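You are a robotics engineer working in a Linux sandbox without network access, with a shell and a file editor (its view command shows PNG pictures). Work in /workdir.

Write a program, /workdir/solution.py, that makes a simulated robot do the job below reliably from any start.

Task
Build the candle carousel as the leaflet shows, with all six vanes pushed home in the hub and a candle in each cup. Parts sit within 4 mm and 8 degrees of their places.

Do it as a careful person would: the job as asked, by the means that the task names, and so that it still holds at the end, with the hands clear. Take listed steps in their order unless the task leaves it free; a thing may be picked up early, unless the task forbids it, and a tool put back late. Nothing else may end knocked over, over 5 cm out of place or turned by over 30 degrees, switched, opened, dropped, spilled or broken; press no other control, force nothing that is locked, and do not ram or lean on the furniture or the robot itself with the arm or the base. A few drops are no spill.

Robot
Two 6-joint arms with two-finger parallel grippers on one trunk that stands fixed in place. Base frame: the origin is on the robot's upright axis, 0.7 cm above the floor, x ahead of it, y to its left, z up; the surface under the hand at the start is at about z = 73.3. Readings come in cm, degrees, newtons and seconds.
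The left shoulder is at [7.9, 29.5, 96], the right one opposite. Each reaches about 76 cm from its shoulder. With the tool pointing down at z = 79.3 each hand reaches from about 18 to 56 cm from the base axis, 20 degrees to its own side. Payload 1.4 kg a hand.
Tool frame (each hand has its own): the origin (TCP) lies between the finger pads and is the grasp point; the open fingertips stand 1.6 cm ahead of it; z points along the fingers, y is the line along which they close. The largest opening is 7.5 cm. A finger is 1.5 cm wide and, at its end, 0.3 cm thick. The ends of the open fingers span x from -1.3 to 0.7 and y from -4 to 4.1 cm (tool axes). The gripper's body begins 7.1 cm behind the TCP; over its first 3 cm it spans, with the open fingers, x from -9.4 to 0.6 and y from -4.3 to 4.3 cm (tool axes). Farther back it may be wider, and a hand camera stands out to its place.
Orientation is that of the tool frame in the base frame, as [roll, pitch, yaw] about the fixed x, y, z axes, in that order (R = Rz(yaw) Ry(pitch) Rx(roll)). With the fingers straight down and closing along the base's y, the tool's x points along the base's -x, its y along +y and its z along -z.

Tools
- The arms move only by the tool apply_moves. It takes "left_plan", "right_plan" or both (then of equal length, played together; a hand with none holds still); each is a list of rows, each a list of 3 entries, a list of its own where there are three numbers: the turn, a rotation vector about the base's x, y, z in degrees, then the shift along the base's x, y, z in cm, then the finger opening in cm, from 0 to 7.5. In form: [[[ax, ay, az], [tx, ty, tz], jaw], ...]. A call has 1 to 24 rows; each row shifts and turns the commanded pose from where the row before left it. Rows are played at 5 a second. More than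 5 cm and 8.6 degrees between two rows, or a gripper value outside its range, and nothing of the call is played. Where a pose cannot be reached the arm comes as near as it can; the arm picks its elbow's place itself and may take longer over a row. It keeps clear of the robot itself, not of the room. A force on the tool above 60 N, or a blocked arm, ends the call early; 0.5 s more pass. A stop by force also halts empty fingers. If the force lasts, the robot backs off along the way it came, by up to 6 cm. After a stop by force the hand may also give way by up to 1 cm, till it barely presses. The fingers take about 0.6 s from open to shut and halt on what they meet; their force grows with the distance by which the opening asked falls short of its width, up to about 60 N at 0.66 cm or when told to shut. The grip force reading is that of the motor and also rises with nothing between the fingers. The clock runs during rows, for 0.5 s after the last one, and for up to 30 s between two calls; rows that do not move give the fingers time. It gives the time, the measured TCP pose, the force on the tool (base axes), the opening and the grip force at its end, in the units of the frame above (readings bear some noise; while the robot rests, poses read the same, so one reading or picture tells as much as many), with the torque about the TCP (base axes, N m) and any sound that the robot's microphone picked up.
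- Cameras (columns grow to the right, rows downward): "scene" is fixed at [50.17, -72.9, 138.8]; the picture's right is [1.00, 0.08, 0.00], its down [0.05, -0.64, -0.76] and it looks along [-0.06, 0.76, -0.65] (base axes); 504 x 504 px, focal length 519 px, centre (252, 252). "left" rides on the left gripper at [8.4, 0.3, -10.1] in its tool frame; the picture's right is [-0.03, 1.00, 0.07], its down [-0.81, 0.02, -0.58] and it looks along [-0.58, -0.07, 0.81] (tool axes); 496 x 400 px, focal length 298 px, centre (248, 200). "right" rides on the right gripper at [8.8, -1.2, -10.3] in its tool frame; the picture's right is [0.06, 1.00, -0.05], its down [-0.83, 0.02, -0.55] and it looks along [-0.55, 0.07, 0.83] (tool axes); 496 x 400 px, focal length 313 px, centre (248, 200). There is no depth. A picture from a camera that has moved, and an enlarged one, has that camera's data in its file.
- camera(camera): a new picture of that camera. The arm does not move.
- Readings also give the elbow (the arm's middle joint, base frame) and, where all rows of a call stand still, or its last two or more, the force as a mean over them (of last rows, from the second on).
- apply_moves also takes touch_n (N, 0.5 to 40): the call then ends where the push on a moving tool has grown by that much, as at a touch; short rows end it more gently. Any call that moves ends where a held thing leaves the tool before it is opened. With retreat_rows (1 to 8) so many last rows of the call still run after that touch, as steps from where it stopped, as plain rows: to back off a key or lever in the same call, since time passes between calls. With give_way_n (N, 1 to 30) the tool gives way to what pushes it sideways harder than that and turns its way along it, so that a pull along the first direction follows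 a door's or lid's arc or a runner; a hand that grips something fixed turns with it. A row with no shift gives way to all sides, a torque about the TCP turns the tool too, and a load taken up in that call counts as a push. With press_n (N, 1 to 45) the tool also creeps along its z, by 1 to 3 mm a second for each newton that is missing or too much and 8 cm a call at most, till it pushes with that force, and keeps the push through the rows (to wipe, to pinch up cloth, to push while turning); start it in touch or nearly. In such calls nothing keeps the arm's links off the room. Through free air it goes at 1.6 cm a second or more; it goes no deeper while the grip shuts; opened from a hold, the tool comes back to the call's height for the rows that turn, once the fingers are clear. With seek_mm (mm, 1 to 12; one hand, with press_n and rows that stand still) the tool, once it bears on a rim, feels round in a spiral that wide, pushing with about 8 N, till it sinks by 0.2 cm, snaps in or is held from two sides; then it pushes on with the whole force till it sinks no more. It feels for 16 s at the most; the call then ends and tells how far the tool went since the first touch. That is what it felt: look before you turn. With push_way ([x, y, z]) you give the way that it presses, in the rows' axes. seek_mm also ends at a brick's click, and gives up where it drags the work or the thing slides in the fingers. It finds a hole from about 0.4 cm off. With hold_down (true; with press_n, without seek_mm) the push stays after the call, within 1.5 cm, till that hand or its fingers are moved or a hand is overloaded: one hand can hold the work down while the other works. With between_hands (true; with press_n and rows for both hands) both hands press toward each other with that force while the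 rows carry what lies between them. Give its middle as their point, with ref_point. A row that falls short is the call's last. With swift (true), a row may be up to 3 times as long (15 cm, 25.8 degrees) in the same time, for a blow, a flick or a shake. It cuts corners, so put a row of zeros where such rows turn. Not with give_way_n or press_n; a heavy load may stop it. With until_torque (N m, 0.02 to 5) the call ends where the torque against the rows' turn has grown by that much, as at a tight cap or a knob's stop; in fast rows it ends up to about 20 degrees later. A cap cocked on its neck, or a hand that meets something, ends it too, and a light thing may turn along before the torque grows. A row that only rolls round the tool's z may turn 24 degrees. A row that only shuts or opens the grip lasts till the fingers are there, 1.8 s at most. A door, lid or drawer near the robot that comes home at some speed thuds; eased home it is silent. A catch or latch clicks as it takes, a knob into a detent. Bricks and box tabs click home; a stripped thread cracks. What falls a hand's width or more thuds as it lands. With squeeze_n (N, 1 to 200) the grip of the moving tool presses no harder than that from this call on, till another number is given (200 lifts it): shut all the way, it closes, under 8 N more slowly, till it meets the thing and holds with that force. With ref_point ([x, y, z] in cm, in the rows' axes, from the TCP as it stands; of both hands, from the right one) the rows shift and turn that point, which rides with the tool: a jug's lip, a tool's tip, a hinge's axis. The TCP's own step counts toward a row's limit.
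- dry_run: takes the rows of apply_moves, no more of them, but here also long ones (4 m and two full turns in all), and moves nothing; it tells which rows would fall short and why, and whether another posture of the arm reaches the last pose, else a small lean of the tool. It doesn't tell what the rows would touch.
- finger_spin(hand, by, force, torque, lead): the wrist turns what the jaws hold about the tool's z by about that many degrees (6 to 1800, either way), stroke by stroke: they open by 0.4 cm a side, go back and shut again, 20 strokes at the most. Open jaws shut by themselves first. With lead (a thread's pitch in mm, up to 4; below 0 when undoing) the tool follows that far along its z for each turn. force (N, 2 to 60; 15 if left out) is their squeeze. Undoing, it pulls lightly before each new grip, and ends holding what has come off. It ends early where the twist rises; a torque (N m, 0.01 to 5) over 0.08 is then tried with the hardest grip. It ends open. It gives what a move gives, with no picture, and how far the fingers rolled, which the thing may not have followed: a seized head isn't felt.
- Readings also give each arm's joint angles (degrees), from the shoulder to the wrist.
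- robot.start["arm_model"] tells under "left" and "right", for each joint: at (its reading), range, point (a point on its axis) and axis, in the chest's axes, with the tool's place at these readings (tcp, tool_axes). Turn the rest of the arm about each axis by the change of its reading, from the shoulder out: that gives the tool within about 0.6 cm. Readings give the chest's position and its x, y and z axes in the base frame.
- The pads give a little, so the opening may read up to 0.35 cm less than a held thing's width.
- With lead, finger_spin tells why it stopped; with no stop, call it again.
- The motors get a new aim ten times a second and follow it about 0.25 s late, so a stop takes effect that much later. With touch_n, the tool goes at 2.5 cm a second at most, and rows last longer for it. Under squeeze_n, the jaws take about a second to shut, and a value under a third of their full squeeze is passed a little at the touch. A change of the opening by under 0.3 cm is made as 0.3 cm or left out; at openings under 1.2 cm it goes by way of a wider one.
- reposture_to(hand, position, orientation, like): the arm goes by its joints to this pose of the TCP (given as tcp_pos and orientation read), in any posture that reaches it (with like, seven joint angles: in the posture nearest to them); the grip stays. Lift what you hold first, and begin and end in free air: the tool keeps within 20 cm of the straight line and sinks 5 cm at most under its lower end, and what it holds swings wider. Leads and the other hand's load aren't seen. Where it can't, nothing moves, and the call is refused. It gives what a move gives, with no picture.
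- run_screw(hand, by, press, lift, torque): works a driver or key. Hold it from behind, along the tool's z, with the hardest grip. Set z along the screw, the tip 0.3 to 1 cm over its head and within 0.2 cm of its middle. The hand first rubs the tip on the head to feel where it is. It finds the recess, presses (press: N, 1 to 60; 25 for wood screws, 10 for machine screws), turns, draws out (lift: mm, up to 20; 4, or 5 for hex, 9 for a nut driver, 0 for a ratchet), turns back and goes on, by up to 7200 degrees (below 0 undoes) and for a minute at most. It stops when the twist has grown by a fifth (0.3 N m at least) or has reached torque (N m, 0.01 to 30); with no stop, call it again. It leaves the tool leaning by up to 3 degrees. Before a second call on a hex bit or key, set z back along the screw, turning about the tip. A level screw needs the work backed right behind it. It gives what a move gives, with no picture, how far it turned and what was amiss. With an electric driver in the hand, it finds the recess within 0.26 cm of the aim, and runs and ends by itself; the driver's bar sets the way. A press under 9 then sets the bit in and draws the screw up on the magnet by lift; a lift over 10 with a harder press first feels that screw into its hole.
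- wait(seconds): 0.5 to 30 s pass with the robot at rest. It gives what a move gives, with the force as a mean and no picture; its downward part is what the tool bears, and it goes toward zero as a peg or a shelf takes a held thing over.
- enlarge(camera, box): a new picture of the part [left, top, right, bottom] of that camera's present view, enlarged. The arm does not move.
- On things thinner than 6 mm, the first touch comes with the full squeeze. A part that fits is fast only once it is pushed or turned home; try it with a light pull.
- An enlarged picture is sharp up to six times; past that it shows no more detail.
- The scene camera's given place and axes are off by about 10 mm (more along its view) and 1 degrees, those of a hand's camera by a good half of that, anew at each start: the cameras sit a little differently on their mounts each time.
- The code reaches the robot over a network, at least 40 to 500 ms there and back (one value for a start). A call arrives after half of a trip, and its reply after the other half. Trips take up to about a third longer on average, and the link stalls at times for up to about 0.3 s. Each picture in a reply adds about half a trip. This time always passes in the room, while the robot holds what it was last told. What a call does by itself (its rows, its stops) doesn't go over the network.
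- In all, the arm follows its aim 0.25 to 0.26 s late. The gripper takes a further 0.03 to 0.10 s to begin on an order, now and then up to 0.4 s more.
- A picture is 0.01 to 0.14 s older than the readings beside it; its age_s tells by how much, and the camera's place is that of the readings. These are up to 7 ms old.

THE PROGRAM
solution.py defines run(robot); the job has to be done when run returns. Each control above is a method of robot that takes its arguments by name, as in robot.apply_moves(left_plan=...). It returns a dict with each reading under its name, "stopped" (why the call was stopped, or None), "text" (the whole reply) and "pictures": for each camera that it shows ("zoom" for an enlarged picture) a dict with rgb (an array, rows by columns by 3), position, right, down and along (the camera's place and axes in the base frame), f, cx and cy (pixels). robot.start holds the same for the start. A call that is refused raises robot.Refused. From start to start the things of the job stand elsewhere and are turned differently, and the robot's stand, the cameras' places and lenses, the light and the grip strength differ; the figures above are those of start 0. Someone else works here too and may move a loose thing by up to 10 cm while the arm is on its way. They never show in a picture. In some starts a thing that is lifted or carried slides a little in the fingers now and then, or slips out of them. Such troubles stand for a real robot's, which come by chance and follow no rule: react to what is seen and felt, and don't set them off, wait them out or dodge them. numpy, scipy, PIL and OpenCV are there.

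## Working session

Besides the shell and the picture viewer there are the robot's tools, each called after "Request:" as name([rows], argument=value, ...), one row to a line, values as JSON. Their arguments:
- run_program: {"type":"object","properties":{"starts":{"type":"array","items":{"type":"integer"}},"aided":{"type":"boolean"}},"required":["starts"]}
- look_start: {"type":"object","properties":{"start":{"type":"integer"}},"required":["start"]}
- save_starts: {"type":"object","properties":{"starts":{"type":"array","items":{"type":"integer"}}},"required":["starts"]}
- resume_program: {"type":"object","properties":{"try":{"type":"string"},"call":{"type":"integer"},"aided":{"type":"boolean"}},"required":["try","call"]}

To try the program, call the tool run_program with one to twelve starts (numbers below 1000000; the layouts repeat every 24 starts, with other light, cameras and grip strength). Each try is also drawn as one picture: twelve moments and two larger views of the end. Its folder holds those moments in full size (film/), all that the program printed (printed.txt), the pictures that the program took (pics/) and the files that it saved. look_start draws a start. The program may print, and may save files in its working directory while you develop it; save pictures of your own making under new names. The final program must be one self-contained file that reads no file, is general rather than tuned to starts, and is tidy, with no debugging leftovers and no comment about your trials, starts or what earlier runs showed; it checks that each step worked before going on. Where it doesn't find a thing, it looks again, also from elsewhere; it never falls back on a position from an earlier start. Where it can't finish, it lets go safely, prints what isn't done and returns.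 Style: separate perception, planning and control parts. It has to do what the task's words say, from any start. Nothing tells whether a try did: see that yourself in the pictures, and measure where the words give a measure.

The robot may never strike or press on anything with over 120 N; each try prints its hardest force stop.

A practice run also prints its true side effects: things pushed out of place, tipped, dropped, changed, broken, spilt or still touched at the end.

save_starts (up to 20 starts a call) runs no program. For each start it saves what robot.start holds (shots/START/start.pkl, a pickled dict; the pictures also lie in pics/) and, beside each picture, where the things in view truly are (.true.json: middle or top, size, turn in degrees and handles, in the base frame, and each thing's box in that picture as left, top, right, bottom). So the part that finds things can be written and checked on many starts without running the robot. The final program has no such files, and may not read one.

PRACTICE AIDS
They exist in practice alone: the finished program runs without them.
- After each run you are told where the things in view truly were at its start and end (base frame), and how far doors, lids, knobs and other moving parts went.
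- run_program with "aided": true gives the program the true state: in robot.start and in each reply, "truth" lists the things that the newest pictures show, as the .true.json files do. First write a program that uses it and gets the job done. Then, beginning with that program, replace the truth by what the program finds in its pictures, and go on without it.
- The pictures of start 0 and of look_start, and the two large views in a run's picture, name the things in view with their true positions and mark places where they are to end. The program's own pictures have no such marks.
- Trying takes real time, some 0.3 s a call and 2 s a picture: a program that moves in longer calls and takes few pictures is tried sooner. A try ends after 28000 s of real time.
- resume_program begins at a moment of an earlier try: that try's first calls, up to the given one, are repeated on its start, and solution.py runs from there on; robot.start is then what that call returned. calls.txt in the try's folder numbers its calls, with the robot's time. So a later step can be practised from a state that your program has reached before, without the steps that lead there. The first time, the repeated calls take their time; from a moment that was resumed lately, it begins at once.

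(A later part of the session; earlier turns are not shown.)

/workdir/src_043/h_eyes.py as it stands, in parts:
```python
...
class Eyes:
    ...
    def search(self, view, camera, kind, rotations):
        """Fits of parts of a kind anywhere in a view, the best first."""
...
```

View /workdir/runs/043_start763/film.png

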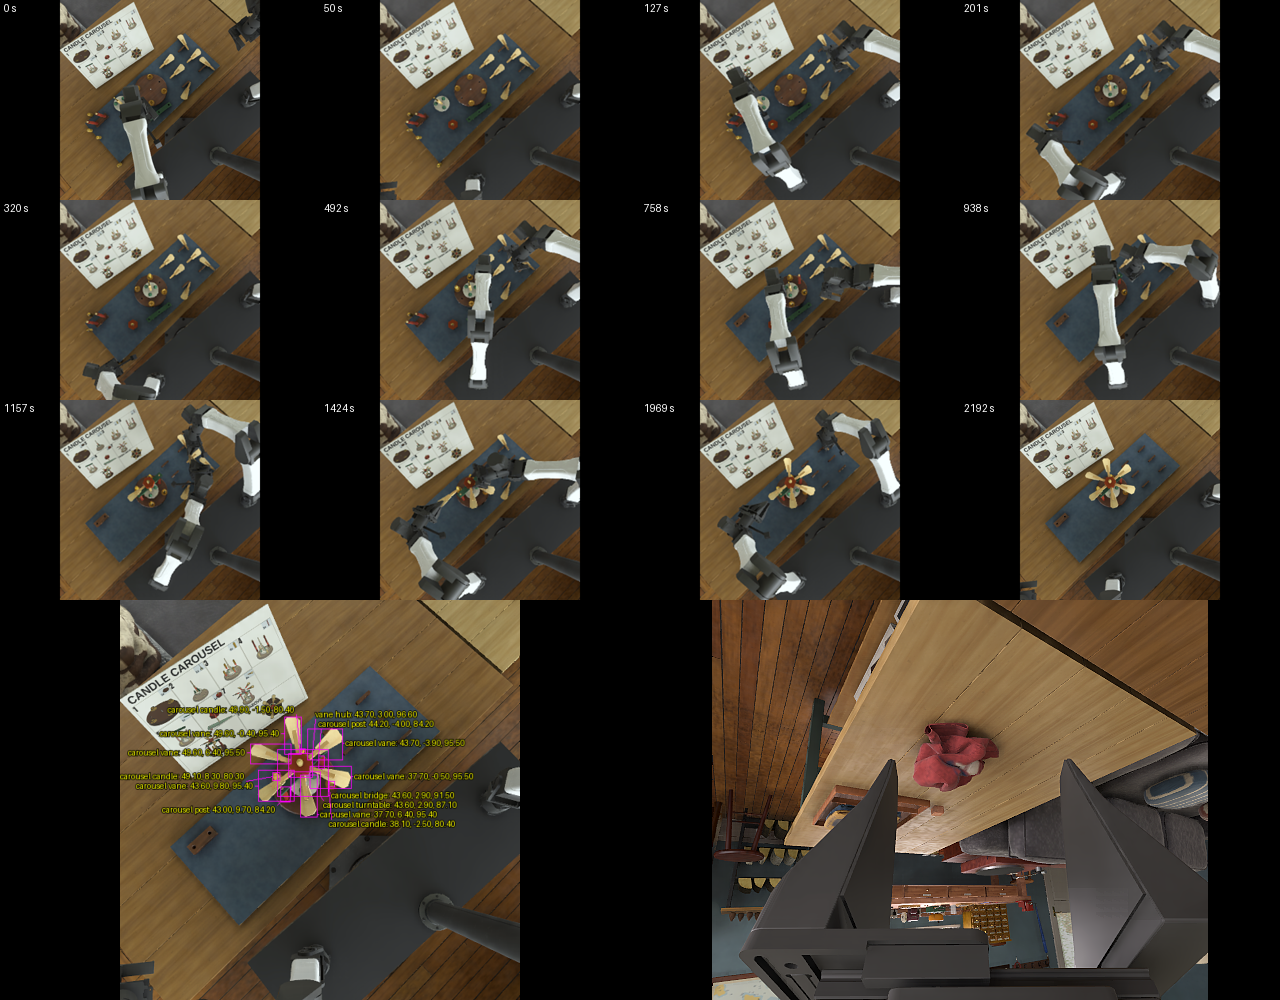

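Request:
run_program(starts=[744,745,746,747,748,749,750,751,752,753,754,755])

```text
start 744: the program ran to its end; ended at 1747 s after 1391 calls; force stops 0; side effects: none; picture: runs/044_start744/film.png
truly, at the start (base frame, cm): carousel turntable middle [55.2, 24.5, 83.1], turned -83.0 degrees; carousel post middle [53.4, 41.2, 82.2], turned 11.0 degrees; carousel post middle [53.9, 35.7, 82.2], turned -108.0 degrees; carousel bridge middle [28.9, 27.6, 73.8], turned 98.0 degrees; vane hub middle [36.7, 26.3, 76.4], turned 78.0 degrees; carousel vane middle [32.2, -5.9, 74.0], turned 84.0 degrees; carousel vane middle [40.0, -14.8, 74.7], turned 5.0 degrees; carousel vane middle [57.4, -10.1, 75.9], turned -85.0 degrees; carousel vane middle [40.0, -34.7, 74.4], turned 87.0 degrees; carousel vane middle [50.3, -24.3, 75.9], turned -85.0 degrees; carousel vane middle [61.4, -29.1, 74.7], turned 148.0 degrees; carousel candle middle [48.1, 38.1, 76.7], turned 125.0 degrees; carousel candle middle [42.7, 38.6, 76.7], turned -53.0 degrees; carousel candle middle [29.1, 46.3, 75.8], turned 71.0 degrees; carousel candle middle [44.8, 35.7, 76.7], turned -78.0 degrees; carousel project board middle [47.4, 6.7, 74.5], turned -85.0 degrees
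truly, at the end (base frame, cm): carousel turntable middle [49.4, 7.4, 85.0], turned 75.0 degrees; carousel post middle [48.7, 14.1, 82.3], turned 0.0 degrees; carousel post middle [49.9, 0.8, 82.3], turned -110.0 degrees; carousel bridge middle [49.3, 7.5, 89.3], turned 95.0 degrees; vane hub middle [49.4, 7.4, 94.3], turned 28.0 degrees; carousel vane middle [49.5, 14.1, 93.1], turned 89.0 degrees; carousel vane middle [43.5, 4.3, 93.2], turned -152.0 degrees; carousel vane middle [55.2, 10.6, 93.2], turned 28.0 degrees; carousel vane middle [43.7, 10.9, 93.2], turned 149.0 degrees; carousel vane middle [55.0, 4.0, 93.2], turned -32.0 degrees; carousel vane middle [49.2, 0.8, 93.2], turned -92.0 degrees; carousel candle middle [43.1, 11.8, 78.5], turned 110.0 degrees; carousel candle middle [54.5, 12.8, 78.5], turned -34.0 degrees; carousel candle middle [55.5, 3.2, 78.5], turned -91.0 degrees; carousel candle middle [44.0, 2.2, 78.5], turned -118.0 degrees
The carousel is built.

start 745: the program ran to its end; ended at 1680 s after 1339 calls; force stops 0; side effects: none; picture: runs/044_start745/film.png
truly, at the start (base frame, cm): carousel turntable middle [60.9, 23.2, 84.4], turned 29.0 degrees; carousel post middle [63.0, 40.2, 83.5], turned 160.0 degrees; carousel post middle [62.8, 34.4, 83.5], turned 178.0 degrees; carousel bridge middle [41.1, 15.7, 75.6], turned 82.0 degrees; vane hub middle [49.0, 27.4, 77.4], turned -74.0 degrees; carousel vane middle [40.2, -14.2, 75.7], turned 114.0 degrees; carousel vane middle [50.7, -12.9, 76.9], turned -93.0 degrees; carousel vane middle [59.4, -13.3, 76.9], turned 87.0 degrees; carousel vane middle [40.1, -33.3, 75.9], turned -101.0 degrees; carousel vane middle [50.9, -25.9, 76.8], turned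 81.0 degrees; carousel vane middle [59.3, -36.2, 75.5], turned -45.0 degrees; carousel candle middle [53.7, 38.8, 77.7], turned -66.0 degrees; carousel candle middle [42.0, 26.4, 77.7], turned 1.0 degrees; carousel candle middle [46.5, 33.0, 77.7], turned 36.0 degrees; carousel candle middle [66.5, 32.7, 77.7], turned -178.0 degrees
truly, at the end (base frame, cm): carousel turntable middle [54.0, 5.5, 86.5], turned -117.0 degrees; carousel post middle [54.4, 12.4, 83.6], turned 132.0 degrees; carousel post middle [53.7, -1.5, 83.6], turned 168.0 degrees; carousel bridge middle [54.0, 5.4, 90.9], turned 87.0 degrees; vane hub middle [54.0, 5.5, 96.1], turned -151.0 degrees; carousel vane middle [48.0, 2.1, 94.9], turned -151.0 degrees; carousel vane middle [60.1, 8.9, 94.9], turned 29.0 degrees; carousel vane middle [53.9, -1.5, 94.9], turned -91.0 degrees; carousel vane middle [48.1, 9.0, 94.9], turned 149.0 degrees; carousel vane middle [60.0, 1.9, 95.0], turned -31.0 degrees; carousel vane middle [54.1, 12.4, 94.9], turned 89.0 degrees; carousel candle middle [47.7, 0.8, 79.7], turned -94.0 degrees; carousel candle middle [59.7, 0.1, 79.7], turned -13.0 degrees; carousel candle middle [60.2, 10.2, 79.7], turned 7.0 degrees; carousel candle middle [48.3, 10.7, 79.7], turned 108.0 degrees
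Setback: the vane has moved.
The carousel is built.

start 746: the program ran to its end; ended at 1971 s after 1343 calls; force stops 0; side effects: none; picture: runs/044_start746/film.png
truly, at the start (base frame, cm): carousel turntable middle [51.8, 9.0, 83.9], turned 110.0 degrees; carousel post middle [57.2, 29.4, 82.9], turned -25.0 degrees; carousel post middle [56.8, 23.5, 82.9], turned -11.0 degrees; carousel bridge middle [31.2, -19.1, 74.8], turned 84.0 degrees; vane hub middle [41.9, 13.5, 76.7], turned -58.0 degrees; carousel vane middle [28.8, 6.1, 74.1], turned 78.0 degrees; carousel vane middle [43.7, -25.2, 76.1], turned -94.0 degrees; carousel vane middle [52.6, -25.8, 76.1], turned -94.0 degrees; carousel vane middle [33.0, -43.2, 74.8], turned -59.0 degrees; carousel vane middle [43.7, -43.4, 74.8], turned -114.0 degrees; carousel vane middle [51.7, -40.3, 76.1], turned -94.0 degrees; carousel candle middle [54.4, 19.5, 77.0], turned 55.0 degrees; carousel candle middle [40.7, 32.1, 77.0], turned -82.0 degrees; carousel candle middle [54.1, 32.9, 77.0], turned 163.0 degrees; carousel candle middle [42.6, 20.3, 77.0], turned 84.0 degrees; carousel project board middle [44.9, -6.3, 74.6], turned -94.0 degrees
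truly, at the end (base frame, cm): carousel turntable middle [47.9, -6.4, 86.0], turned -117.0 degrees; carousel post middle [47.3, -13.6, 83.0], turned -47.0 degrees; carousel post middle [48.3, 0.8, 83.0], turned -18.0 degrees; carousel bridge middle [47.8, -6.4, 90.6], turned 86.0 degrees; vane hub middle [47.8, -6.4, 95.9], turned -90.0 degrees; carousel vane middle [47.8, -13.6, 94.7], turned -90.0 degrees; carousel vane middle [54.0, -2.9, 94.8], turned 30.0 degrees; carousel vane middle [54.0, -10.0, 94.8], turned -30.0 degrees; carousel vane middle [41.6, -2.8, 94.7], turned 150.0 degrees; carousel vane middle [47.8, 0.7, 94.7], turned 90.0 degrees; carousel vane middle [41.6, -10.0, 94.7], turned -150.0 degrees; carousel candle middle [42.0, -0.8, 79.0], turned -47.0 degrees; carousel candle middle [54.4, -1.6, 79.0], turned -112.0 degrees; carousel candle middle [41.4, -11.2, 79.0], turned 146.0 degrees; carousel candle middle [53.7, -11.9, 79.0], turned 57.0 degrees
The carousel is built.

start 747: the program ran to its end; ended at 1794 s after 1443 calls; force stops 0; side effects: none; picture: runs/044_start747/film.png
truly, at the start (base frame, cm): carousel turntable middle [60.7, 11.9, 83.8], turned -176.0 degrees; carousel post middle [65.2, 28.5, 82.8], turned 91.0 degrees; carousel post middle [64.7, 22.9, 82.8], turned 97.0 degrees; carousel bridge middle [42.4, 2.6, 75.2], turned 85.0 degrees; vane hub middle [49.6, 15.1, 76.9], turned 6.0 degrees; carousel vane middle [35.9, -12.7, 74.4], turned 91.0 degrees; carousel vane middle [51.2, -22.7, 76.4], turned -95.0 degrees; carousel vane middle [62.3, -22.4, 75.9], turned 17.0 degrees; carousel vane middle [37.2, -41.2, 75.2], turned -51.0 degrees; carousel vane middle [50.0, -36.3, 76.4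], turned -95.0 degrees; carousel vane middle [58.4, -37.1, 76.4], turned -95.0 degrees; carousel candle middle [49.8, 21.9, 77.2], turned 120.0 degrees; carousel candle middle [44.0, 27.1, 77.2], turned -139.0 degrees; carousel candle middle [68.6, 17.2, 77.2], turned -167.0 degrees; carousel candle middle [42.9, 32.3, 77.2], turned 0.0 degrees; carousel project board middle [52.8, -4.9, 75.0], turned -95.0 degrees
truly, at the end (base frame, cm): carousel turntable middle [54.6, -4.4, 85.7], turned 10.0 degrees; carousel post middle [55.2, 2.3, 82.9], turned 73.0 degrees; carousel post middle [53.9, -11.2, 82.9], turned 78.0 degrees; carousel bridge middle [54.5, -4.4, 90.1], turned 84.0 degrees; vane hub middle [54.6, -4.5, 95.1], turned -30.0 degrees; carousel vane middle [54.6, 2.3, 93.9], turned 90.0 degrees; carousel vane middle [60.4, -1.1, 94.0], turned 30.0 degrees; carousel vane middle [60.4, -7.8, 94.0], turned -30.0 degrees; carousel vane middle [48.7, -1.1, 94.0], turned 150.0 degrees; carousel vane middle [54.6, -11.2, 94.0], turned -90.0 degrees; carousel vane middle [48.7, -7.9, 94.0], turned -150.0 degrees; carousel candle middle [59.9, -9.9, 79.1], turned 105.0 degrees; carousel candle middle [60.8, -0.1, 79.3], turned -171.0 degrees; carousel candle middle [49.2, 1.0, 79.1], turned 138.0 degrees; carousel candle middle [48.2, -8.7, 79.1], turned -45.0 degrees
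Setback: the post is not where it was.
Setback: the vane has moved.
The carousel is built.

start 748: the program ran to its end; ended at 1973 s after 1353 calls; force stops 0; side effects: none; picture: runs/044_start748/film.png
truly, at the start (base frame, cm): carousel turntable middle [47.9, 32.4, 83.6], turned 91.0 degrees; carousel post middle [49.1, 49.2, 82.6], turned 50.0 degrees; carousel post middle [49.7, 43.5, 82.6], turned -118.0 degrees; carousel bridge middle [32.6, 15.8, 74.9], turned 91.0 degrees; vane hub middle [38.5, 26.0, 76.7], turned -50.0 degrees; carousel vane middle [31.3, -4.9, 74.9], turned 72.0 degrees; carousel vane middle [45.5, -4.3, 76.2], turned -84.0 degrees; carousel vane middle [57.6, -4.8, 75.5], turned -18.0 degrees; carousel vane middle [38.5, -24.3, 75.0], turned 36.0 degrees; carousel vane middle [47.1, -17.9, 76.2], turned -84.0 degrees; carousel vane middle [58.7, -16.0, 75.0], turned 112.0 degrees; carousel candle middle [50.6, 54.3, 77.0], turned 78.0 degrees; carousel candle middle [55.9, 48.2, 76.1], turned 13.0 degrees; carousel candle middle [24.1, 40.1, 76.1], turned 105.0 degrees; carousel candle middle [42.3, 40.5, 77.0], turned -3.0 degrees; carousel project board middle [43.5, 13.7, 74.7], turned -84.0 degrees
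truly, at the end (base frame, cm): carousel turntable middle [46.2, 14.0, 85.6], turned 152.0 degrees; carousel post middle [45.5, 20.8, 82.7], turned 3.0 degrees; carousel post middle [47.0, 7.2, 82.7], turned -144.0 degrees; carousel bridge middle [46.2, 14.0, 89.9], turned 96.0 degrees; vane hub middle [46.1, 13.9, 95.0], turned -145.0 degrees; carousel vane middle [40.5, 10.1, 93.7], turned -145.0 degrees; carousel vane middle [51.7, 17.8, 93.7], turned 35.0 degrees; carousel vane middle [52.3, 11.0, 93.7], turned -25.0 degrees; carousel vane middle [40.0, 16.9, 93.7], turned 154.0 degrees; carousel vane middle [46.7, 7.2, 93.7], turned -86.0 degrees; carousel vane middle [45.6, 20.7, 93.8], turned 95.0 degrees; carousel candle middle [52.6, 9.7, 78.9], turned 39.0 degrees; carousel candle middle [39.8, 18.3, 78.9], turned -29.0 degrees; carousel candle middle [40.9, 8.4, 78.9], turned 52.0 degrees; carousel candle middle [51.5, 19.5, 78.9], turned 39.0 degrees
Setback: the candle is not where it was.
Setback: the candle is not where it was.
The carousel is built.

start 749: the program ran to its end; ended at 2203 s after 1508 calls; force stops 0; side effects: none; picture: runs/044_start749/film.png
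truly, at the start (base frame, cm): carousel turntable middle [46.9, 18.3, 85.4], turned -168.0 degrees; carousel post middle [49.3, 36.3, 84.4], turned -168.0 degrees; carousel post middle [49.7, 30.4, 84.4], turned -115.0 degrees; carousel bridge middle [30.1, 4.9, 76.4], turned 94.0 degrees; vane hub middle [35.2, 18.2, 78.3], turned 178.0 degrees; carousel vane middle [29.7, -17.2, 76.5], turned -84.0 degrees; carousel vane middle [25.5, -3.4, 75.8], turned 81.0 degrees; carousel vane middle [49.2, -16.5, 76.5], turned 109.0 degrees; carousel vane middle [31.6, -32.0, 76.6], turned -60.0 degrees; carousel vane middle [39.5, -36.1, 76.5], turned -85.0 degrees; carousel vane middle [52.6, -35.9, 77.5], turned -92.0 degrees; carousel candle middle [29.5, 42.0, 77.7], turned 107.0 degrees; carousel candle middle [52.3, 38.3, 78.6], turned -155.0 degrees; carousel candle middle [27.3, 15.8, 78.6], turned -37.0 degrees; carousel candle middle [53.9, 28.1, 78.6], turned -73.0 degrees; carousel project board middle [41.8, -0.2, 76.2], turned -86.0 degrees
truly, at the end (base frame, cm): carousel turntable middle [44.5, -0.2, 87.5], turned -23.0 degrees; carousel post middle [44.0, 6.9, 84.5], turned 165.0 degrees; carousel post middle [45.0, -7.2, 84.5], turned -137.0 degrees; carousel bridge middle [44.5, -0.2, 92.0], turned 94.0 degrees; vane hub middle [44.5, -0.2, 97.3], turned 88.0 degrees; carousel vane middle [50.7, 3.1, 96.1], turned 28.0 degrees; carousel vane middle [50.5, -3.9, 96.1], turned -31.0 degrees; carousel vane middle [38.5, 3.5, 96.1], turned 149.0 degrees; carousel vane middle [38.3, -3.6, 96.1], turned -151.0 degrees; carousel vane middle [44.7, 6.9, 96.0], turned 89.0 degrees; carousel vane middle [44.3, -7.3, 96.0], turned -92.0 degrees; carousel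 candle middle [50.3, 5.5, 80.5], turned 47.0 degrees; carousel candle middle [38.1, 4.6, 80.5], turned 143.0 degrees; carousel candle middle [51.0, -4.8, 80.5], turned -71.0 degrees; carousel candle middle [38.8, -5.7, 80.5], turned -112.0 degrees
Setback: the vane is not where it was.
Setback: the vane is not where it was.
Setback: the fingers do not get to the vane.
The carousel is built.

start 750: the program ran to its end; ended at 1732 s after 1520 calls; force stops 0; side effects: none; picture: runs/044_start750/film.png
truly, at the start (base frame, cm): carousel turntable middle [49.7, 17.4, 83.4], turned 115.0 degrees; carousel post middle [52.8, 35.0, 82.4], turned 153.0 degrees; carousel post middle [53.2, 29.3, 82.4], turned -142.0 degrees; carousel bridge middle [35.8, 2.6, 74.6], turned 95.0 degrees; vane hub middle [39.5, 21.5, 76.4], turned 143.0 degrees; carousel vane middle [58.4, -17.4, 75.3], turned -8.0 degrees; carousel vane middle [42.6, -18.1, 74.8], turned 133.0 degrees; carousel vane middle [30.8, -13.2, 73.9], turned -81.0 degrees; carousel vane middle [35.1, -32.1, 74.7], turned 137.0 degrees; carousel vane middle [51.2, -30.5, 74.7], turned 89.0 degrees; carousel vane middle [59.7, -38.6, 74.7], turned 141.0 degrees; carousel candle middle [33.8, 36.1, 76.7], turned -134.0 degrees; carousel candle middle [35.1, 41.2, 75.8], turned -11.0 degrees; carousel candle middle [55.0, 37.2, 76.7], turned 113.0 degrees; carousel candle middle [43.6, 39.2, 76.7], turned 111.0 degrees
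truly, at the end (base frame, cm): carousel turntable middle [48.0, -0.2, 85.4], turned -157.0 degrees; carousel post middle [47.6, 6.7, 82.5], turned 128.0 degrees; carousel post middle [48.6, -7.1, 82.5], turned -156.0 degrees; carousel bridge middle [48.1, -0.3, 89.8], turned 94.0 degrees; vane hub middle [48.0, -0.2, 94.9], turned 88.0 degrees; carousel vane middle [54.1, 3.0, 93.8], turned 28.0 degrees; carousel vane middle [53.9, -3.9, 93.8], turned -32.0 degrees; carousel vane middle [47.8, -7.1, 93.8], turned -92.0 degrees; carousel vane middle [48.3, 6.6, 93.7], turned 88.0 degrees; carousel vane middle [42.0, -3.5, 93.8], turned -152.0 degrees; carousel vane middle [42.2, 3.4, 93.7], turned 148.0 degrees; carousel candle middle [54.3, -4.7, 78.6], turned 137.0 degrees; carousel candle middle [53.6, 5.2, 78.6], turned -64.0 degrees; carousel candle middle [41.8, 4.4, 78.6], turned 137.0 degrees; carousel candle middle [42.5, -5.5, 78.7], turned 59.0 degrees
Setback: the candle can't be seated as it is held.
Setback: there is no way to grasp a candle.
Setback: the vane is not where it was.
Setback: the vane is not where it was.
Setback: the fingers do not get to the vane.
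The carousel is built.

start 751: the program ran to its end; ended at 1790 s after 1539 calls; force stops 0; side effects: none; picture: runs/044_start751/film.png
truly, at the start (base frame, cm): carousel turntable middle [52.6, 28.6, 84.8], turned 144.0 degrees; carousel post middle [53.9, 47.3, 83.8], turned -117.0 degrees; carousel post middle [54.4, 41.5, 83.8], turned -165.0 degrees; carousel bridge middle [37.0, 40.8, 76.0], turned 90.0 degrees; vane hub middle [41.6, 29.9, 77.8], turned 98.0 degrees; carousel vane middle [40.4, -6.6, 77.4], turned 14.0 degrees; carousel vane middle [54.9, -1.6, 76.1], turned -164.0 degrees; carousel vane middle [66.4, -15.5, 75.4], turned -120.0 degrees; carousel vane middle [41.8, -26.4, 76.1], turned -100.0 degrees; carousel vane middle [49.8, -20.8, 77.3], turned -85.0 degrees; carousel vane middle [58.5, -20.1, 77.3], turned -85.0 degrees; carousel candle middle [42.7, 48.7, 78.1], turned -122.0 degrees; carousel candle middle [45.6, 47.9, 78.1], turned 171.0 degrees; carousel candle middle [41.9, 36.3, 78.1], turned 167.0 degrees; carousel candle middle [36.0, 10.7, 78.1], turned -119.0 degrees; carousel project board middle [47.2, 11.4, 75.9], turned -85.0 degrees
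truly, at the end (base frame, cm): carousel turntable middle [50.0, 11.7, 86.8], turned -87.0 degrees; carousel post middle [49.3, 18.6, 83.9], turned -169.0 degrees; carousel post middle [50.6, 4.8, 83.9], turned -168.0 degrees; carousel bridge middle [49.9, 11.7, 91.3], turned -85.0 degrees; vane hub middle [49.9, 11.7, 96.4], turned 115.0 degrees; carousel vane middle [53.9, 17.4, 95.4], turned 55.0 degrees; carousel vane middle [56.8, 11.1, 95.4], turned -5.0 degrees; carousel vane middle [47.1, 18.0, 95.2], turned 114.0 degrees; carousel vane middle [43.0, 12.4, 95.2], turned 175.0 degrees; carousel vane middle [52.8, 5.5, 95.3], turned -65.0 degrees; carousel vane middle [45.9, 6.1, 95.3], turned -125.0 degrees; carousel candle middle [44.4, 6.2, 80.1], turned -136.0 degrees; carousel candle middle [43.4, 16.2, 80.1], turned 135.0 degrees; carousel candle middle [55.4, 17.3, 80.1], turned 144.0 degrees; carousel candle middle [56.3, 7.3, 80.0], turned -96.0 degrees
Setback: a move can't be made (it would fall short).
Setback: there is no way to grasp a hub.
Setback: the vane has moved.
Setback: the fingers did not close on the vane.
Setback: the hands find no place to pass the vane.
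The carousel is built.

start 752: the program ran to its end; ended at 2102 s after 1662 calls; force stops 0; side effects: none; picture: runs/044_start752/film.png
truly, at the start (base frame, cm): carousel turntable middle [55.9, 17.8, 84.8], turned 150.0 degrees; carousel post middle [55.4, 35.7, 83.8], turned 3.0 degrees; carousel post middle [55.7, 29.9, 83.8], turned 92.0 degrees; carousel bridge middle [32.7, -6.5, 75.6], turned 94.0 degrees; vane hub middle [41.2, 14.1, 77.8], turned 130.0 degrees; carousel vane middle [40.5, -19.0, 77.2], turned -86.0 degrees; carousel vane middle [49.2, -18.4, 77.2], turned -86.0 degrees; carousel vane middle [66.2, -32.8, 75.2], turned -85.0 degrees; carousel vane middle [39.2, -33.2, 76.9], turned -152.0 degrees; carousel vane middle [50.1, -32.4, 77.2], turned -86.0 degrees; carousel vane middle [57.2, -34.8, 76.0], turned 111.0 degrees; carousel candle middle [30.6, 14.5, 77.2], turned -14.0 degrees; carousel candle middle [37.6, 36.1, 78.0], turned 2.0 degrees; carousel candle middle [57.4, 27.1, 78.0], turned 97.0 degrees; carousel candle middle [50.5, 24.3, 78.0], turned -164.0 degrees
truly, at the end (base frame, cm): carousel turntable middle [48.4, 1.6, 86.8], turned -3.0 degrees; carousel post middle [47.9, 8.5, 83.9], turned -27.0 degrees; carousel post middle [49.0, -5.3, 83.9], turned 102.0 degrees; carousel bridge middle [48.4, 1.6, 91.2], turned 94.0 degrees; vane hub middle [48.4, 1.7, 96.4], turned 90.0 degrees; carousel vane middle [54.3, -1.8, 95.3], turned -30.0 degrees; carousel vane middle [54.4, 5.1, 95.3], turned 30.0 degrees; carousel vane middle [48.4, 8.6, 95.2], turned 90.0 degrees; carousel vane middle [48.3, -5.3, 95.3], turned -90.0 degrees; carousel vane middle [42.3, -1.7, 95.3], turned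 -151.0 degrees; carousel vane middle [42.4, 5.2, 95.2], turned 150.0 degrees; carousel candle middle [54.9, -2.9, 80.2], turned -47.0 degrees; carousel candle middle [54.0, 7.1, 80.0], turned -27.0 degrees; carousel candle middle [42.0, 6.3, 80.0], turned -14.0 degrees; carousel candle middle [42.9, -3.9, 80.0], turned 157.0 degrees
Setback: the bridge has moved.
Setback: the hands find no place to pass the vane.
Setback: the fingers did not close on the vane.
Setback: the hub is not where it was.
Setback: there is no way to grasp a candle.
Setback: there is no way to grasp a candle.
Setback: there is no way to grasp a candle.
Setback: there is no way to grasp a candle.
Setback: there is no way to grasp a candle.
Not in place: candle.

start 753: the program ran to its end; ended at 1529 s after 1330 calls; force stops 0; side effects: none; picture: runs/044_start753/film.png
truly, at the start (base frame, cm): carousel turntable middle [44.4, 26.1, 83.7], turned -163.0 degrees; carousel post middle [49.0, 45.2, 82.7], turned -128.0 degrees; carousel post middle [48.9, 39.3, 82.7], turned 133.0 degrees; carousel bridge middle [25.4, -1.8, 74.6], turned -90.0 degrees; vane hub middle [35.2, 29.3, 76.5], turned 167.0 degrees; carousel vane middle [32.5, -10.9, 74.6], turned -81.0 degrees; carousel vane middle [38.4, -11.1, 75.9], turned 93.0 degrees; carousel vane middle [47.3, -10.1, 75.9], turned -91.0 degrees; carousel vane middle [25.2, -23.9, 75.1], turned 179.0 degrees; carousel vane middle [39.7, -23.0, 75.7], turned 65.0 degrees; carousel vane middle [49.4, -20.9, 75.4], turned 57.0 degrees; carousel candle middle [34.7, 41.3, 76.8], turned -52.0 degrees; carousel candle middle [24.9, 46.5, 76.8], turned -40.0 degrees; carousel candle middle [31.1, 47.3, 76.8],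 turned -124.0 degrees; carousel candle middle [42.6, 34.9, 76.8], turned 156.0 degrees; carousel base middle [41.6, 9.0, 75.7], turned -91.0 degrees
truly, at the end (base frame, cm): carousel turntable middle [41.6, 9.0, 85.8], turned -70.0 degrees; carousel post middle [41.7, 16.2, 82.8], turned 176.0 degrees; carousel post middle [41.5, 1.8, 82.8], turned 90.0 degrees; carousel bridge middle [41.6, 9.0, 90.3], turned -91.0 degrees; vane hub middle [41.6, 9.0, 95.7], turned 90.0 degrees; carousel vane middle [47.8, 5.5, 94.6], turned -30.0 degrees; carousel vane middle [41.6, 1.9, 94.5], turned -90.0 degrees; carousel vane middle [47.7, 12.6, 94.5], turned 31.0 degrees; carousel vane middle [35.4, 12.6, 94.4], turned 150.0 degrees; carousel vane middle [35.4, 5.3, 94.5], turned -149.0 degrees; carousel vane middle [41.5, 16.1, 94.4], turned 90.0 degrees; carousel candle middle [35.3, 3.9, 78.8], turned -123.0 degrees; carousel candle middle [47.8, 14.1, 78.8], turned -107.0 degrees; carousel candle middle [47.7, 3.7, 78.8], turned -163.0 degrees; carousel candle middle [35.5, 14.3, 78.7], turned 90.0 degrees
Setback: the vane is not where it was.
The carousel is built.

start 754: the program ran to its end; ended at 1648 s after 1373 calls; force stops 0; side effects: none; picture: runs/044_start754/film.png
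truly, at the start (base frame, cm): carousel turntable middle [55.8, 18.5, 84.6], turned 74.0 degrees; carousel post middle [61.7, 36.7, 83.6], turned -116.0 degrees; carousel post middle [61.2, 30.8, 83.6], turned -103.0 degrees; carousel bridge middle [34.7, 14.2, 75.5], turned -79.0 degrees; vane hub middle [47.6, 16.9, 77.4], turned -171.0 degrees; carousel vane middle [38.4, -16.7, 76.8], turned -95.0 degrees; carousel vane middle [31.5, -9.6, 74.7], turned -88.0 degrees; carousel vane middle [54.4, -23.0, 75.5], turned -28.0 degrees; carousel vane middle [34.6, -30.5, 75.5], turned 114.0 degrees; carousel vane middle [46.1, -31.7, 76.8], turned -95.0 degrees; carousel vane middle [56.6, -35.2, 75.5], turned 4.0 degrees; carousel candle middle [48.3, 36.2, 77.7], turned 149.0 degrees; carousel candle middle [61.0, 26.7, 77.7], turned -39.0 degrees; carousel candle middle [40.1, 26.3, 77.7], turned 162.0 degrees; carousel candle middle [56.4, 41.3, 77.7], turned 122.0 degrees
truly, at the end (base frame, cm): carousel turntable middle [50.7, 1.8, 86.6], turned -145.0 degrees; carousel post middle [51.4, 8.9, 83.7], turned -134.0 degrees; carousel post middle [50.0, -5.4, 83.7], turned -124.0 degrees; carousel bridge middle [50.7, 1.8, 91.2], turned -96.0 degrees; vane hub middle [50.7, 1.8, 96.5], turned 148.0 degrees; carousel vane middle [57.0, 5.1, 95.3], turned 28.0 degrees; carousel vane middle [44.4, -1.6, 95.3], turned -152.0 degrees; carousel vane middle [56.8, -2.0, 95.3], turned -32.0 degrees; carousel vane middle [50.9, 8.9, 95.3], turned 88.0 degrees; carousel vane middle [50.5, -5.3, 95.4], turned -92.0 degrees; carousel vane middle [44.7, 5.5, 95.3], turned 148.0 degrees; carousel candle middle [57.3, 6.3, 79.6], turned 123.0 degrees; carousel candle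 middle [45.1, 7.5, 79.7], turned -119.0 degrees; carousel candle middle [56.2, -4.1, 79.7], turned 142.0 degrees; carousel candle middle [44.0, -2.7, 79.7], turned 32.0 degrees
Setback: the fingers did not close on the vane.
Setback: the vane has moved.
The carousel is built.

start 755: the program ran to its end; ended at 2153 s after 1694 calls; force stops 1, the hardest at 114 N; side effects: none; picture: runs/044_start755/film.png
truly, at the start (base frame, cm): carousel turntable middle [53.0, 22.1, 84.7], turned -155.0 degrees; carousel post middle [56.8, 34.9, 83.8], turned 125.0 degrees; carousel post middle [57.0, 29.1, 83.8], turned 124.0 degrees; carousel bridge middle [38.3, 4.9, 76.0], turned 85.0 degrees; vane hub middle [45.2, 16.5, 77.8], turned -154.0 degrees; carousel vane middle [34.2, -16.6, 76.0], turned 129.0 degrees; carousel vane middle [48.7, -18.6, 77.2], turned -88.0 degrees; carousel vane middle [59.4, -13.5, 76.6], turned 15.0 degrees; carousel vane middle [37.2, -36.6, 76.0], turned 179.0 degrees; carousel vane middle [39.5, -25.7, 76.0], turned -4.0 degrees; carousel vane middle [61.2, -32.8, 76.0], turned 31.0 degrees; carousel candle middle [65.2, 17.6, 75.7], turned 100.0 degrees; carousel candle middle [33.1, 41.0, 77.2], turned 60.0 degrees; carousel candle middle [36.0, 33.1, 78.1], turned -71.0 degrees; carousel candle middle [62.2, 24.5, 78.1], turned 40.0 degrees; carousel project board middle [48.2, -0.3, 75.8], turned -88.0 degrees
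truly, at the end (base frame, cm): carousel turntable middle [39.6, 1.4, 86.7], turned 9.0 degrees; carousel post middle [40.9, 7.7, 83.9], turned 71.0 degrees; carousel post middle [36.9, -5.0, 83.9], turned 94.0 degrees; carousel bridge middle [39.8, 1.6, 90.0], turned 64.0 degrees; vane hub middle [39.9, 1.9, 96.2], turned -158.0 degrees; carousel vane middle [45.3, -2.4, 95.1], turned -38.0 degrees; carousel vane middle [46.3, 4.4, 94.9], turned 22.0 degrees; carousel vane middle [39.0, -5.0, 95.4], turned -98.0 degrees; carousel vane middle [34.5, 6.0, 95.1], turned 142.0 degrees; carousel vane middle [33.5, -0.8, 95.4], turned -158.0 degrees; carousel vane middle [40.8, 8.6, 94.8], turned 82.0 degrees; carousel candle middle [35.3, 7.7, 80.0], turned 73.0 degrees; carousel candle middle [46.5, 3.7, 80.0], turned 14.0 degrees; carousel candle middle [43.2, -5.6, 80.0], turned -122.0 degrees; carousel candle middle [32.0, -1.7, 80.0], turned -68.0 degrees
Setback: the left arm was stopped on its way.
Setback: there is no way to grasp a hub.
Not in place: bridge.
```

```bash
cd /workdir; cat runs/044_start755/printed.txt | head; grep -v -E "dry_run$|apply_moves$|enlarge$" runs/044_start755/calls.txt | head; ls runs/044_start755; cat tools/pics.py
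```

```text
Setback: the left arm was stopped on its way.
Setback: there is no way to grasp a hub.
Not in place: bridge.
667 795.5 s reposture_to
672 804.9 s reposture_to
682 816.9 s reposture_to
687 825.1 s reposture_to
690 831.2 s reposture_to
calls.txt
film
film.png
pics
printed.txt
solution.py
# usage: pics.py run from to step cols scale
import sys,glob,re,cv2,numpy as np
run,a,b,step,cols,sc=sys.argv[1],*map(int,sys.argv[2:6]),float(sys.argv[6])
fs=sorted((int(re.search(r'/(\d+)_\w+\.png',f)[1]),f) for f in glob.glob('/workdir/runs/%s/pics/*.png'%run))
fs=[x for x in fs if a<=x[0]<=b][::step]
W,H=int(496*sc),int(400*sc); rows=-(-len(fs)//cols); im=np.zeros((rows*H,cols*W,3),np.uint8)
for i,(n,f) in enumerate(fs):
    t=cv2.resize(cv2.imread(f),(W,H),interpolation=cv2.INTER_AREA); cv2.putText(t,str(n),(2,14),0,0.5,(0,255,255),2)
    im[i//cols*H:i//cols*H+H,i%cols*W:i%cols*W+W]=t
cv2.imwrite('/tmp/m.png',im); print(len(fs))
```

View /workdir/runs/044_start755/film.png

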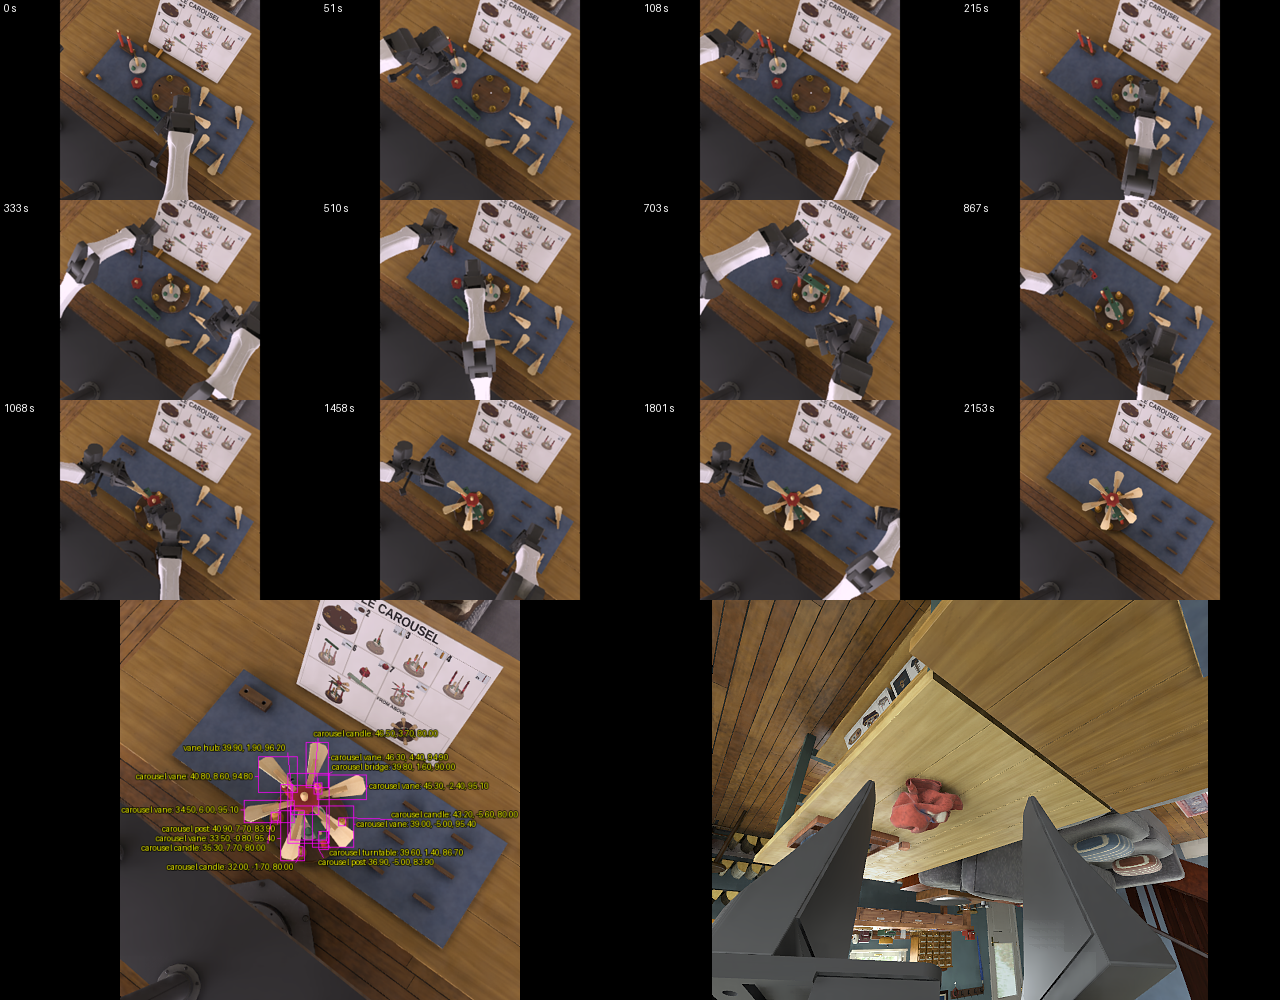

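```bash
cd /workdir && awk '$1>=636 && $1<=730' runs/044_start755/calls.txt | grep -v dry_run | awk '{printf "%s:%s:%s  ", $1,$2,substr($4,1,3)}'; echo; python tools/pics.py 044_start755 636 730 1 6 0.5
```

```text
637:764.4:app  639:766.3:app  640:766.5:enl  641:766.8:enl  643:770.6:app  644:770.9:enl  645:771.2:enl  646:772.6:app  647:773.9:app  648:775.2:app  649:776.5:app  650:777.8:app  651:779.2:app  652:780.5:app  653:781.8:app  654:783.2:app  655:784.5:app  657:786.1:app  658:786.3:enl  659:786.6:enl  660:788.0:app  661:789.4:app  662:790.7:app  664:792.6:app  666:794.6:app  667:795.5:rep  669:801.2:app  671:803.9:app  672:804.9:rep  674:808.5:app  675:808.7:enl  676:810.2:enl  677:810.5:enl  679:813.3:app  680:813.5:enl  681:813.7:enl  682:816.9:rep  684:822.5:app  686:824.1:app  687:825.1:rep  689:830.2:app  690:831.2:rep  691:832.9:app  692:833.1:enl  693:833.4:enl  694:833.8:enl  696:842.6:app  698:844.1:app  699:844.3:enl  700:844.7:enl  701:847.9:enl  703:851.5:app  704:851.7:enl  705:852.0:enl  706:852.8:enl  707:853.1:enl  708:853.4:enl  709:853.7:enl  710:854.1:enl  711:854.4:enl  712:854.7:enl  713:855.0:enl  714:855.2:enl  715:855.5:enl  716:855.9:enl  717:858.2:enl  719:863.7:app  720:863.9:enl  722:867.3:app  723:867.5:enl  725:870.0:app  726:870.2:enl  727:871.8:app  729:875.1:app  730:875.2:enl  
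26
```

View /tmp/m.png

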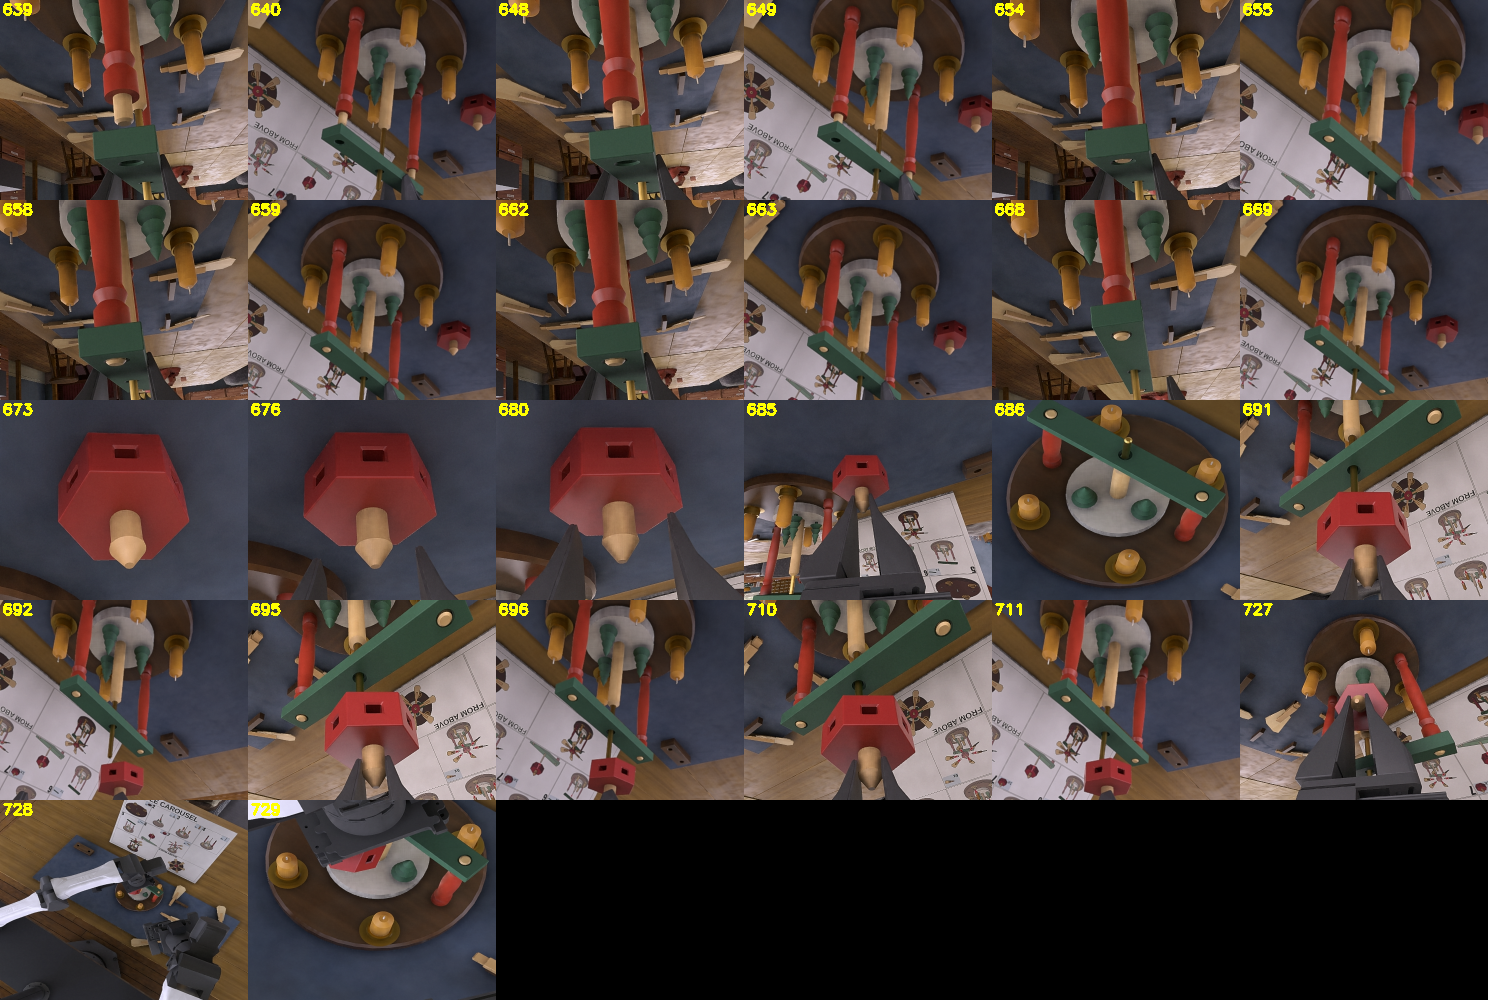

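```bash
cd /workdir && cat > tools/offs.py <<'EOF'
import sys,glob,re
for run in sys.argv[1:]:
    calls=[l.split() for l in open(run+'/calls.txt')]
    en=[int(c[0]) for c in calls if c[-1]=='enlarge']
    pics=sorted(int(re.search(r'/(\d+)_zoom',f)[1]) for f in glob.glob(run+'/pics/*_zoom.png'))
    last=0; out=[]
    for a,b in zip(en,pics):
        if b-a!=last: out.append(f'{a}:{b-a}'); last=b-a
    print(run,len(en),len(pics),' '.join(out[:40]),'| rep',[c[0] for c in calls if c[-1]=='reposture_to'])
EOF
python tools/offs.py runs/044_start* runs/043_*; head -3 runs/044_start755/calls.txt; cat runs/044_start755/pics/710_zoom.json; cat runs/044_start755/pics/727_zoom.json
```

```text
runs/044_start744 455 455 6:1 12:2 15:3 24:4 30:5 43:7 46:8 49:9 59:11 62:12 65:13 73:14 76:15 79:16 87:17 94:18 100:19 106:20 116:21 122:22 125:23 133:24 147:26 152:27 161:28 175:29 190:30 196:31 215:32 227:33 242:34 256:35 271:36 294:37 308:38 324:39 346:40 372:41 392:42 417:43 | rep []
runs/044_start745 459 459 6:1 12:2 18:3 25:4 30:5 43:6 46:7 49:8 59:11 62:12 65:13 73:15 76:16 81:17 85:18 97:19 103:20 109:21 119:22 129:24 132:25 147:26 154:27 165:28 175:29 191:30 198:31 213:32 224:33 237:34 253:35 272:36 288:37 309:38 325:39 345:40 367:41 388:42 409:43 433:44 | rep []
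runs/044_start746 449 449 6:1 12:2 18:3 19:4 24:5 28:6 30:7 37:8 43:9 46:10 49:11 59:14 62:15 65:16 71:17 72:18 82:20 88:22 95:23 101:24 110:26 120:27 130:28 140:29 150:30 153:31 163:32 178:33 195:35 211:36 224:37 244:38 249:39 273:40 285:41 304:42 317:43 340:44 364:45 386:46 | rep []
runs/044_start747 480 480 6:1 12:2 15:3 18:4 25:5 30:6 43:7 46:8 51:9 54:10 61:12 64:13 67:14 74:15 86:18 94:19 101:20 117:23 129:24 138:25 152:26 162:28 174:29 184:30 201:31 215:32 224:33 239:34 258:35 275:36 297:37 309:38 330:39 352:40 375:41 396:42 421:43 449:44 474:45 502:46 | rep []
runs/044_start748 444 444 6:1 12:2 15:4 18:5 24:6 28:7 30:8 37:9 43:10 46:11 49:12 61:15 64:16 67:17 70:18 75:20 81:21 89:22 96:23 106:24 112:25 116:26 128:28 142:29 148:30 157:31 167:32 177:33 186:34 199:35 214:36 226:37 236:38 255:39 266:40 282:41 298:42 316:43 337:44 354:45 | rep []
runs/044_start749 495 495 6:1 12:2 15:3 18:4 24:5 28:6 37:8 40:9 43:10 53:13 56:14 59:15 65:16 75:18 79:19 81:20 93:21 108:23 110:24 117:25 130:26 135:27 144:28 160:29 168:30 182:31 202:32 213:33 227:34 242:35 259:36 275:37 289:38 302:39 326:40 350:41 364:42 392:43 407:44 437:45 | rep []
runs/044_start750 494 494 6:1 12:2 24:3 30:4 43:5 46:6 49:7 59:9 63:10 66:11 73:12 85:14 97:16 106:18 112:19 122:20 128:21 138:22 156:23 166:24 172:25 178:26 198:28 206:29 224:30 240:31 250:32 260:33 277:34 298:35 319:36 345:37 367:38 392:39 419:40 442:41 469:42 505:43 537:44 580:45 | rep []
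runs/044_start751 473 473 6:1 12:2 18:3 26:4 30:5 43:6 46:7 50:8 60:10 63:11 68:12 71:13 74:14 81:15 91:16 95:17 104:18 112:19 118:20 128:21 132:22 141:23 152:24 160:25 174:26 186:27 192:28 205:29 224:30 235:31 251:32 262:33 283:35 306:36 324:37 341:38 372:39 390:40 405:41 431:42 | rep []
runs/044_start752 542 542 6:1 12:2 18:3 25:4 30:5 43:6 47:7 53:8 60:10 63:11 66:12 74:13 77:14 81:15 90:17 99:18 113:20 123:21 127:22 143:24 146:25 156:26 166:27 188:28 193:29 205:30 219:31 231:32 238:33 259:34 286:35 290:36 312:37 334:38 340:39 360:40 381:41 406:42 425:43 456:44 | rep []
runs/044_start753 448 448 6:1 12:2 18:3 25:4 30:5 43:6 46:7 49:8 61:10 64:11 67:12 77:14 84:15 89:16 98:17 105:18 116:19 122:20 128:21 136:22 146:23 158:24 168:25 181:26 193:27 205:28 213:29 223:30 241:31 262:32 276:33 297:34 306:35 327:36 344:37 368:38 388:39 407:40 438:41 466:42 | rep []
runs/044_start754 459 459 6:1 12:2 18:3 25:4 30:5 43:6 46:7 49:8 59:10 62:11 68:12 73:14 82:15 87:16 91:17 98:18 107:19 117:20 121:21 137:24 147:25 161:26 166:27 181:28 190:29 201:30 217:31 235:32 241:33 262:34 277:35 289:36 309:37 326:38 345:39 373:40 385:41 405:42 433:43 455:44 | rep []
runs/044_start755 542 542 6:1 12:2 18:3 20:4 25:5 30:6 44:8 47:9 50:10 60:12 63:13 66:14 72:15 79:16 82:17 87:18 95:19 102:20 108:21 117:22 127:23 137:25 140:26 152:27 162:28 167:29 182:30 192:31 213:33 233:34 250:35 267:36 283:37 304:38 318:39 336:40 360:41 374:42 393:43 420:44 | rep ['667', '672', '682', '687', '690']
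runs/043_start759 564 564 6:1 12:2 18:3 25:4 30:5 45:7 48:8 54:9 61:11 64:12 68:13 74:14 84:15 87:16 90:17 100:19 109:20 118:22 130:23 134:24 152:26 167:27 178:28 192:29 206:30 216:31 230:32 246:33 263:34 277:35 293:36 317:37 339:38 356:39 382:40 392:41 419:42 430:43 453:44 493:45 | rep []
runs/043_start763 486 486 6:1 9:2 15:3 18:4 24:5 29:6 31:7 37:8 43:9 46:10 49:12 52:13 59:15 62:16 65:18 73:20 79:21 87:22 92:23 100:24 108:25 116:26 122:27 128:28 138:29 144:30 155:31 165:32 177:33 186:34 202:35 209:36 228:37 233:38 253:39 266:40 283:41 298:42 315:43 332:44 | rep []
1 0.2 s dry_run
2 3.6 s apply_moves
3 3.8 s enlarge
{"position": [40.21, 6.17, 106.07], "right": [0.5473, 0.8359, 0.0423], "down": [0.3275, -0.2604, 0.9082], "along": [0.7702, -0.4832, -0.4164], "f": 483.3, "cx": 271.5, "cy": 335.1, "age_s": 0.045}{"position": [39.71, 6.26, 97.0], "right": [0.5779, 0.8158, 0.0243], "down": [0.5675, -0.4231, 0.7063], "along": [0.5865, -0.3943, -0.7075], "f": 288.4, "cx": 248.0, "cy": 200.0, "age_s": 0.048}
```

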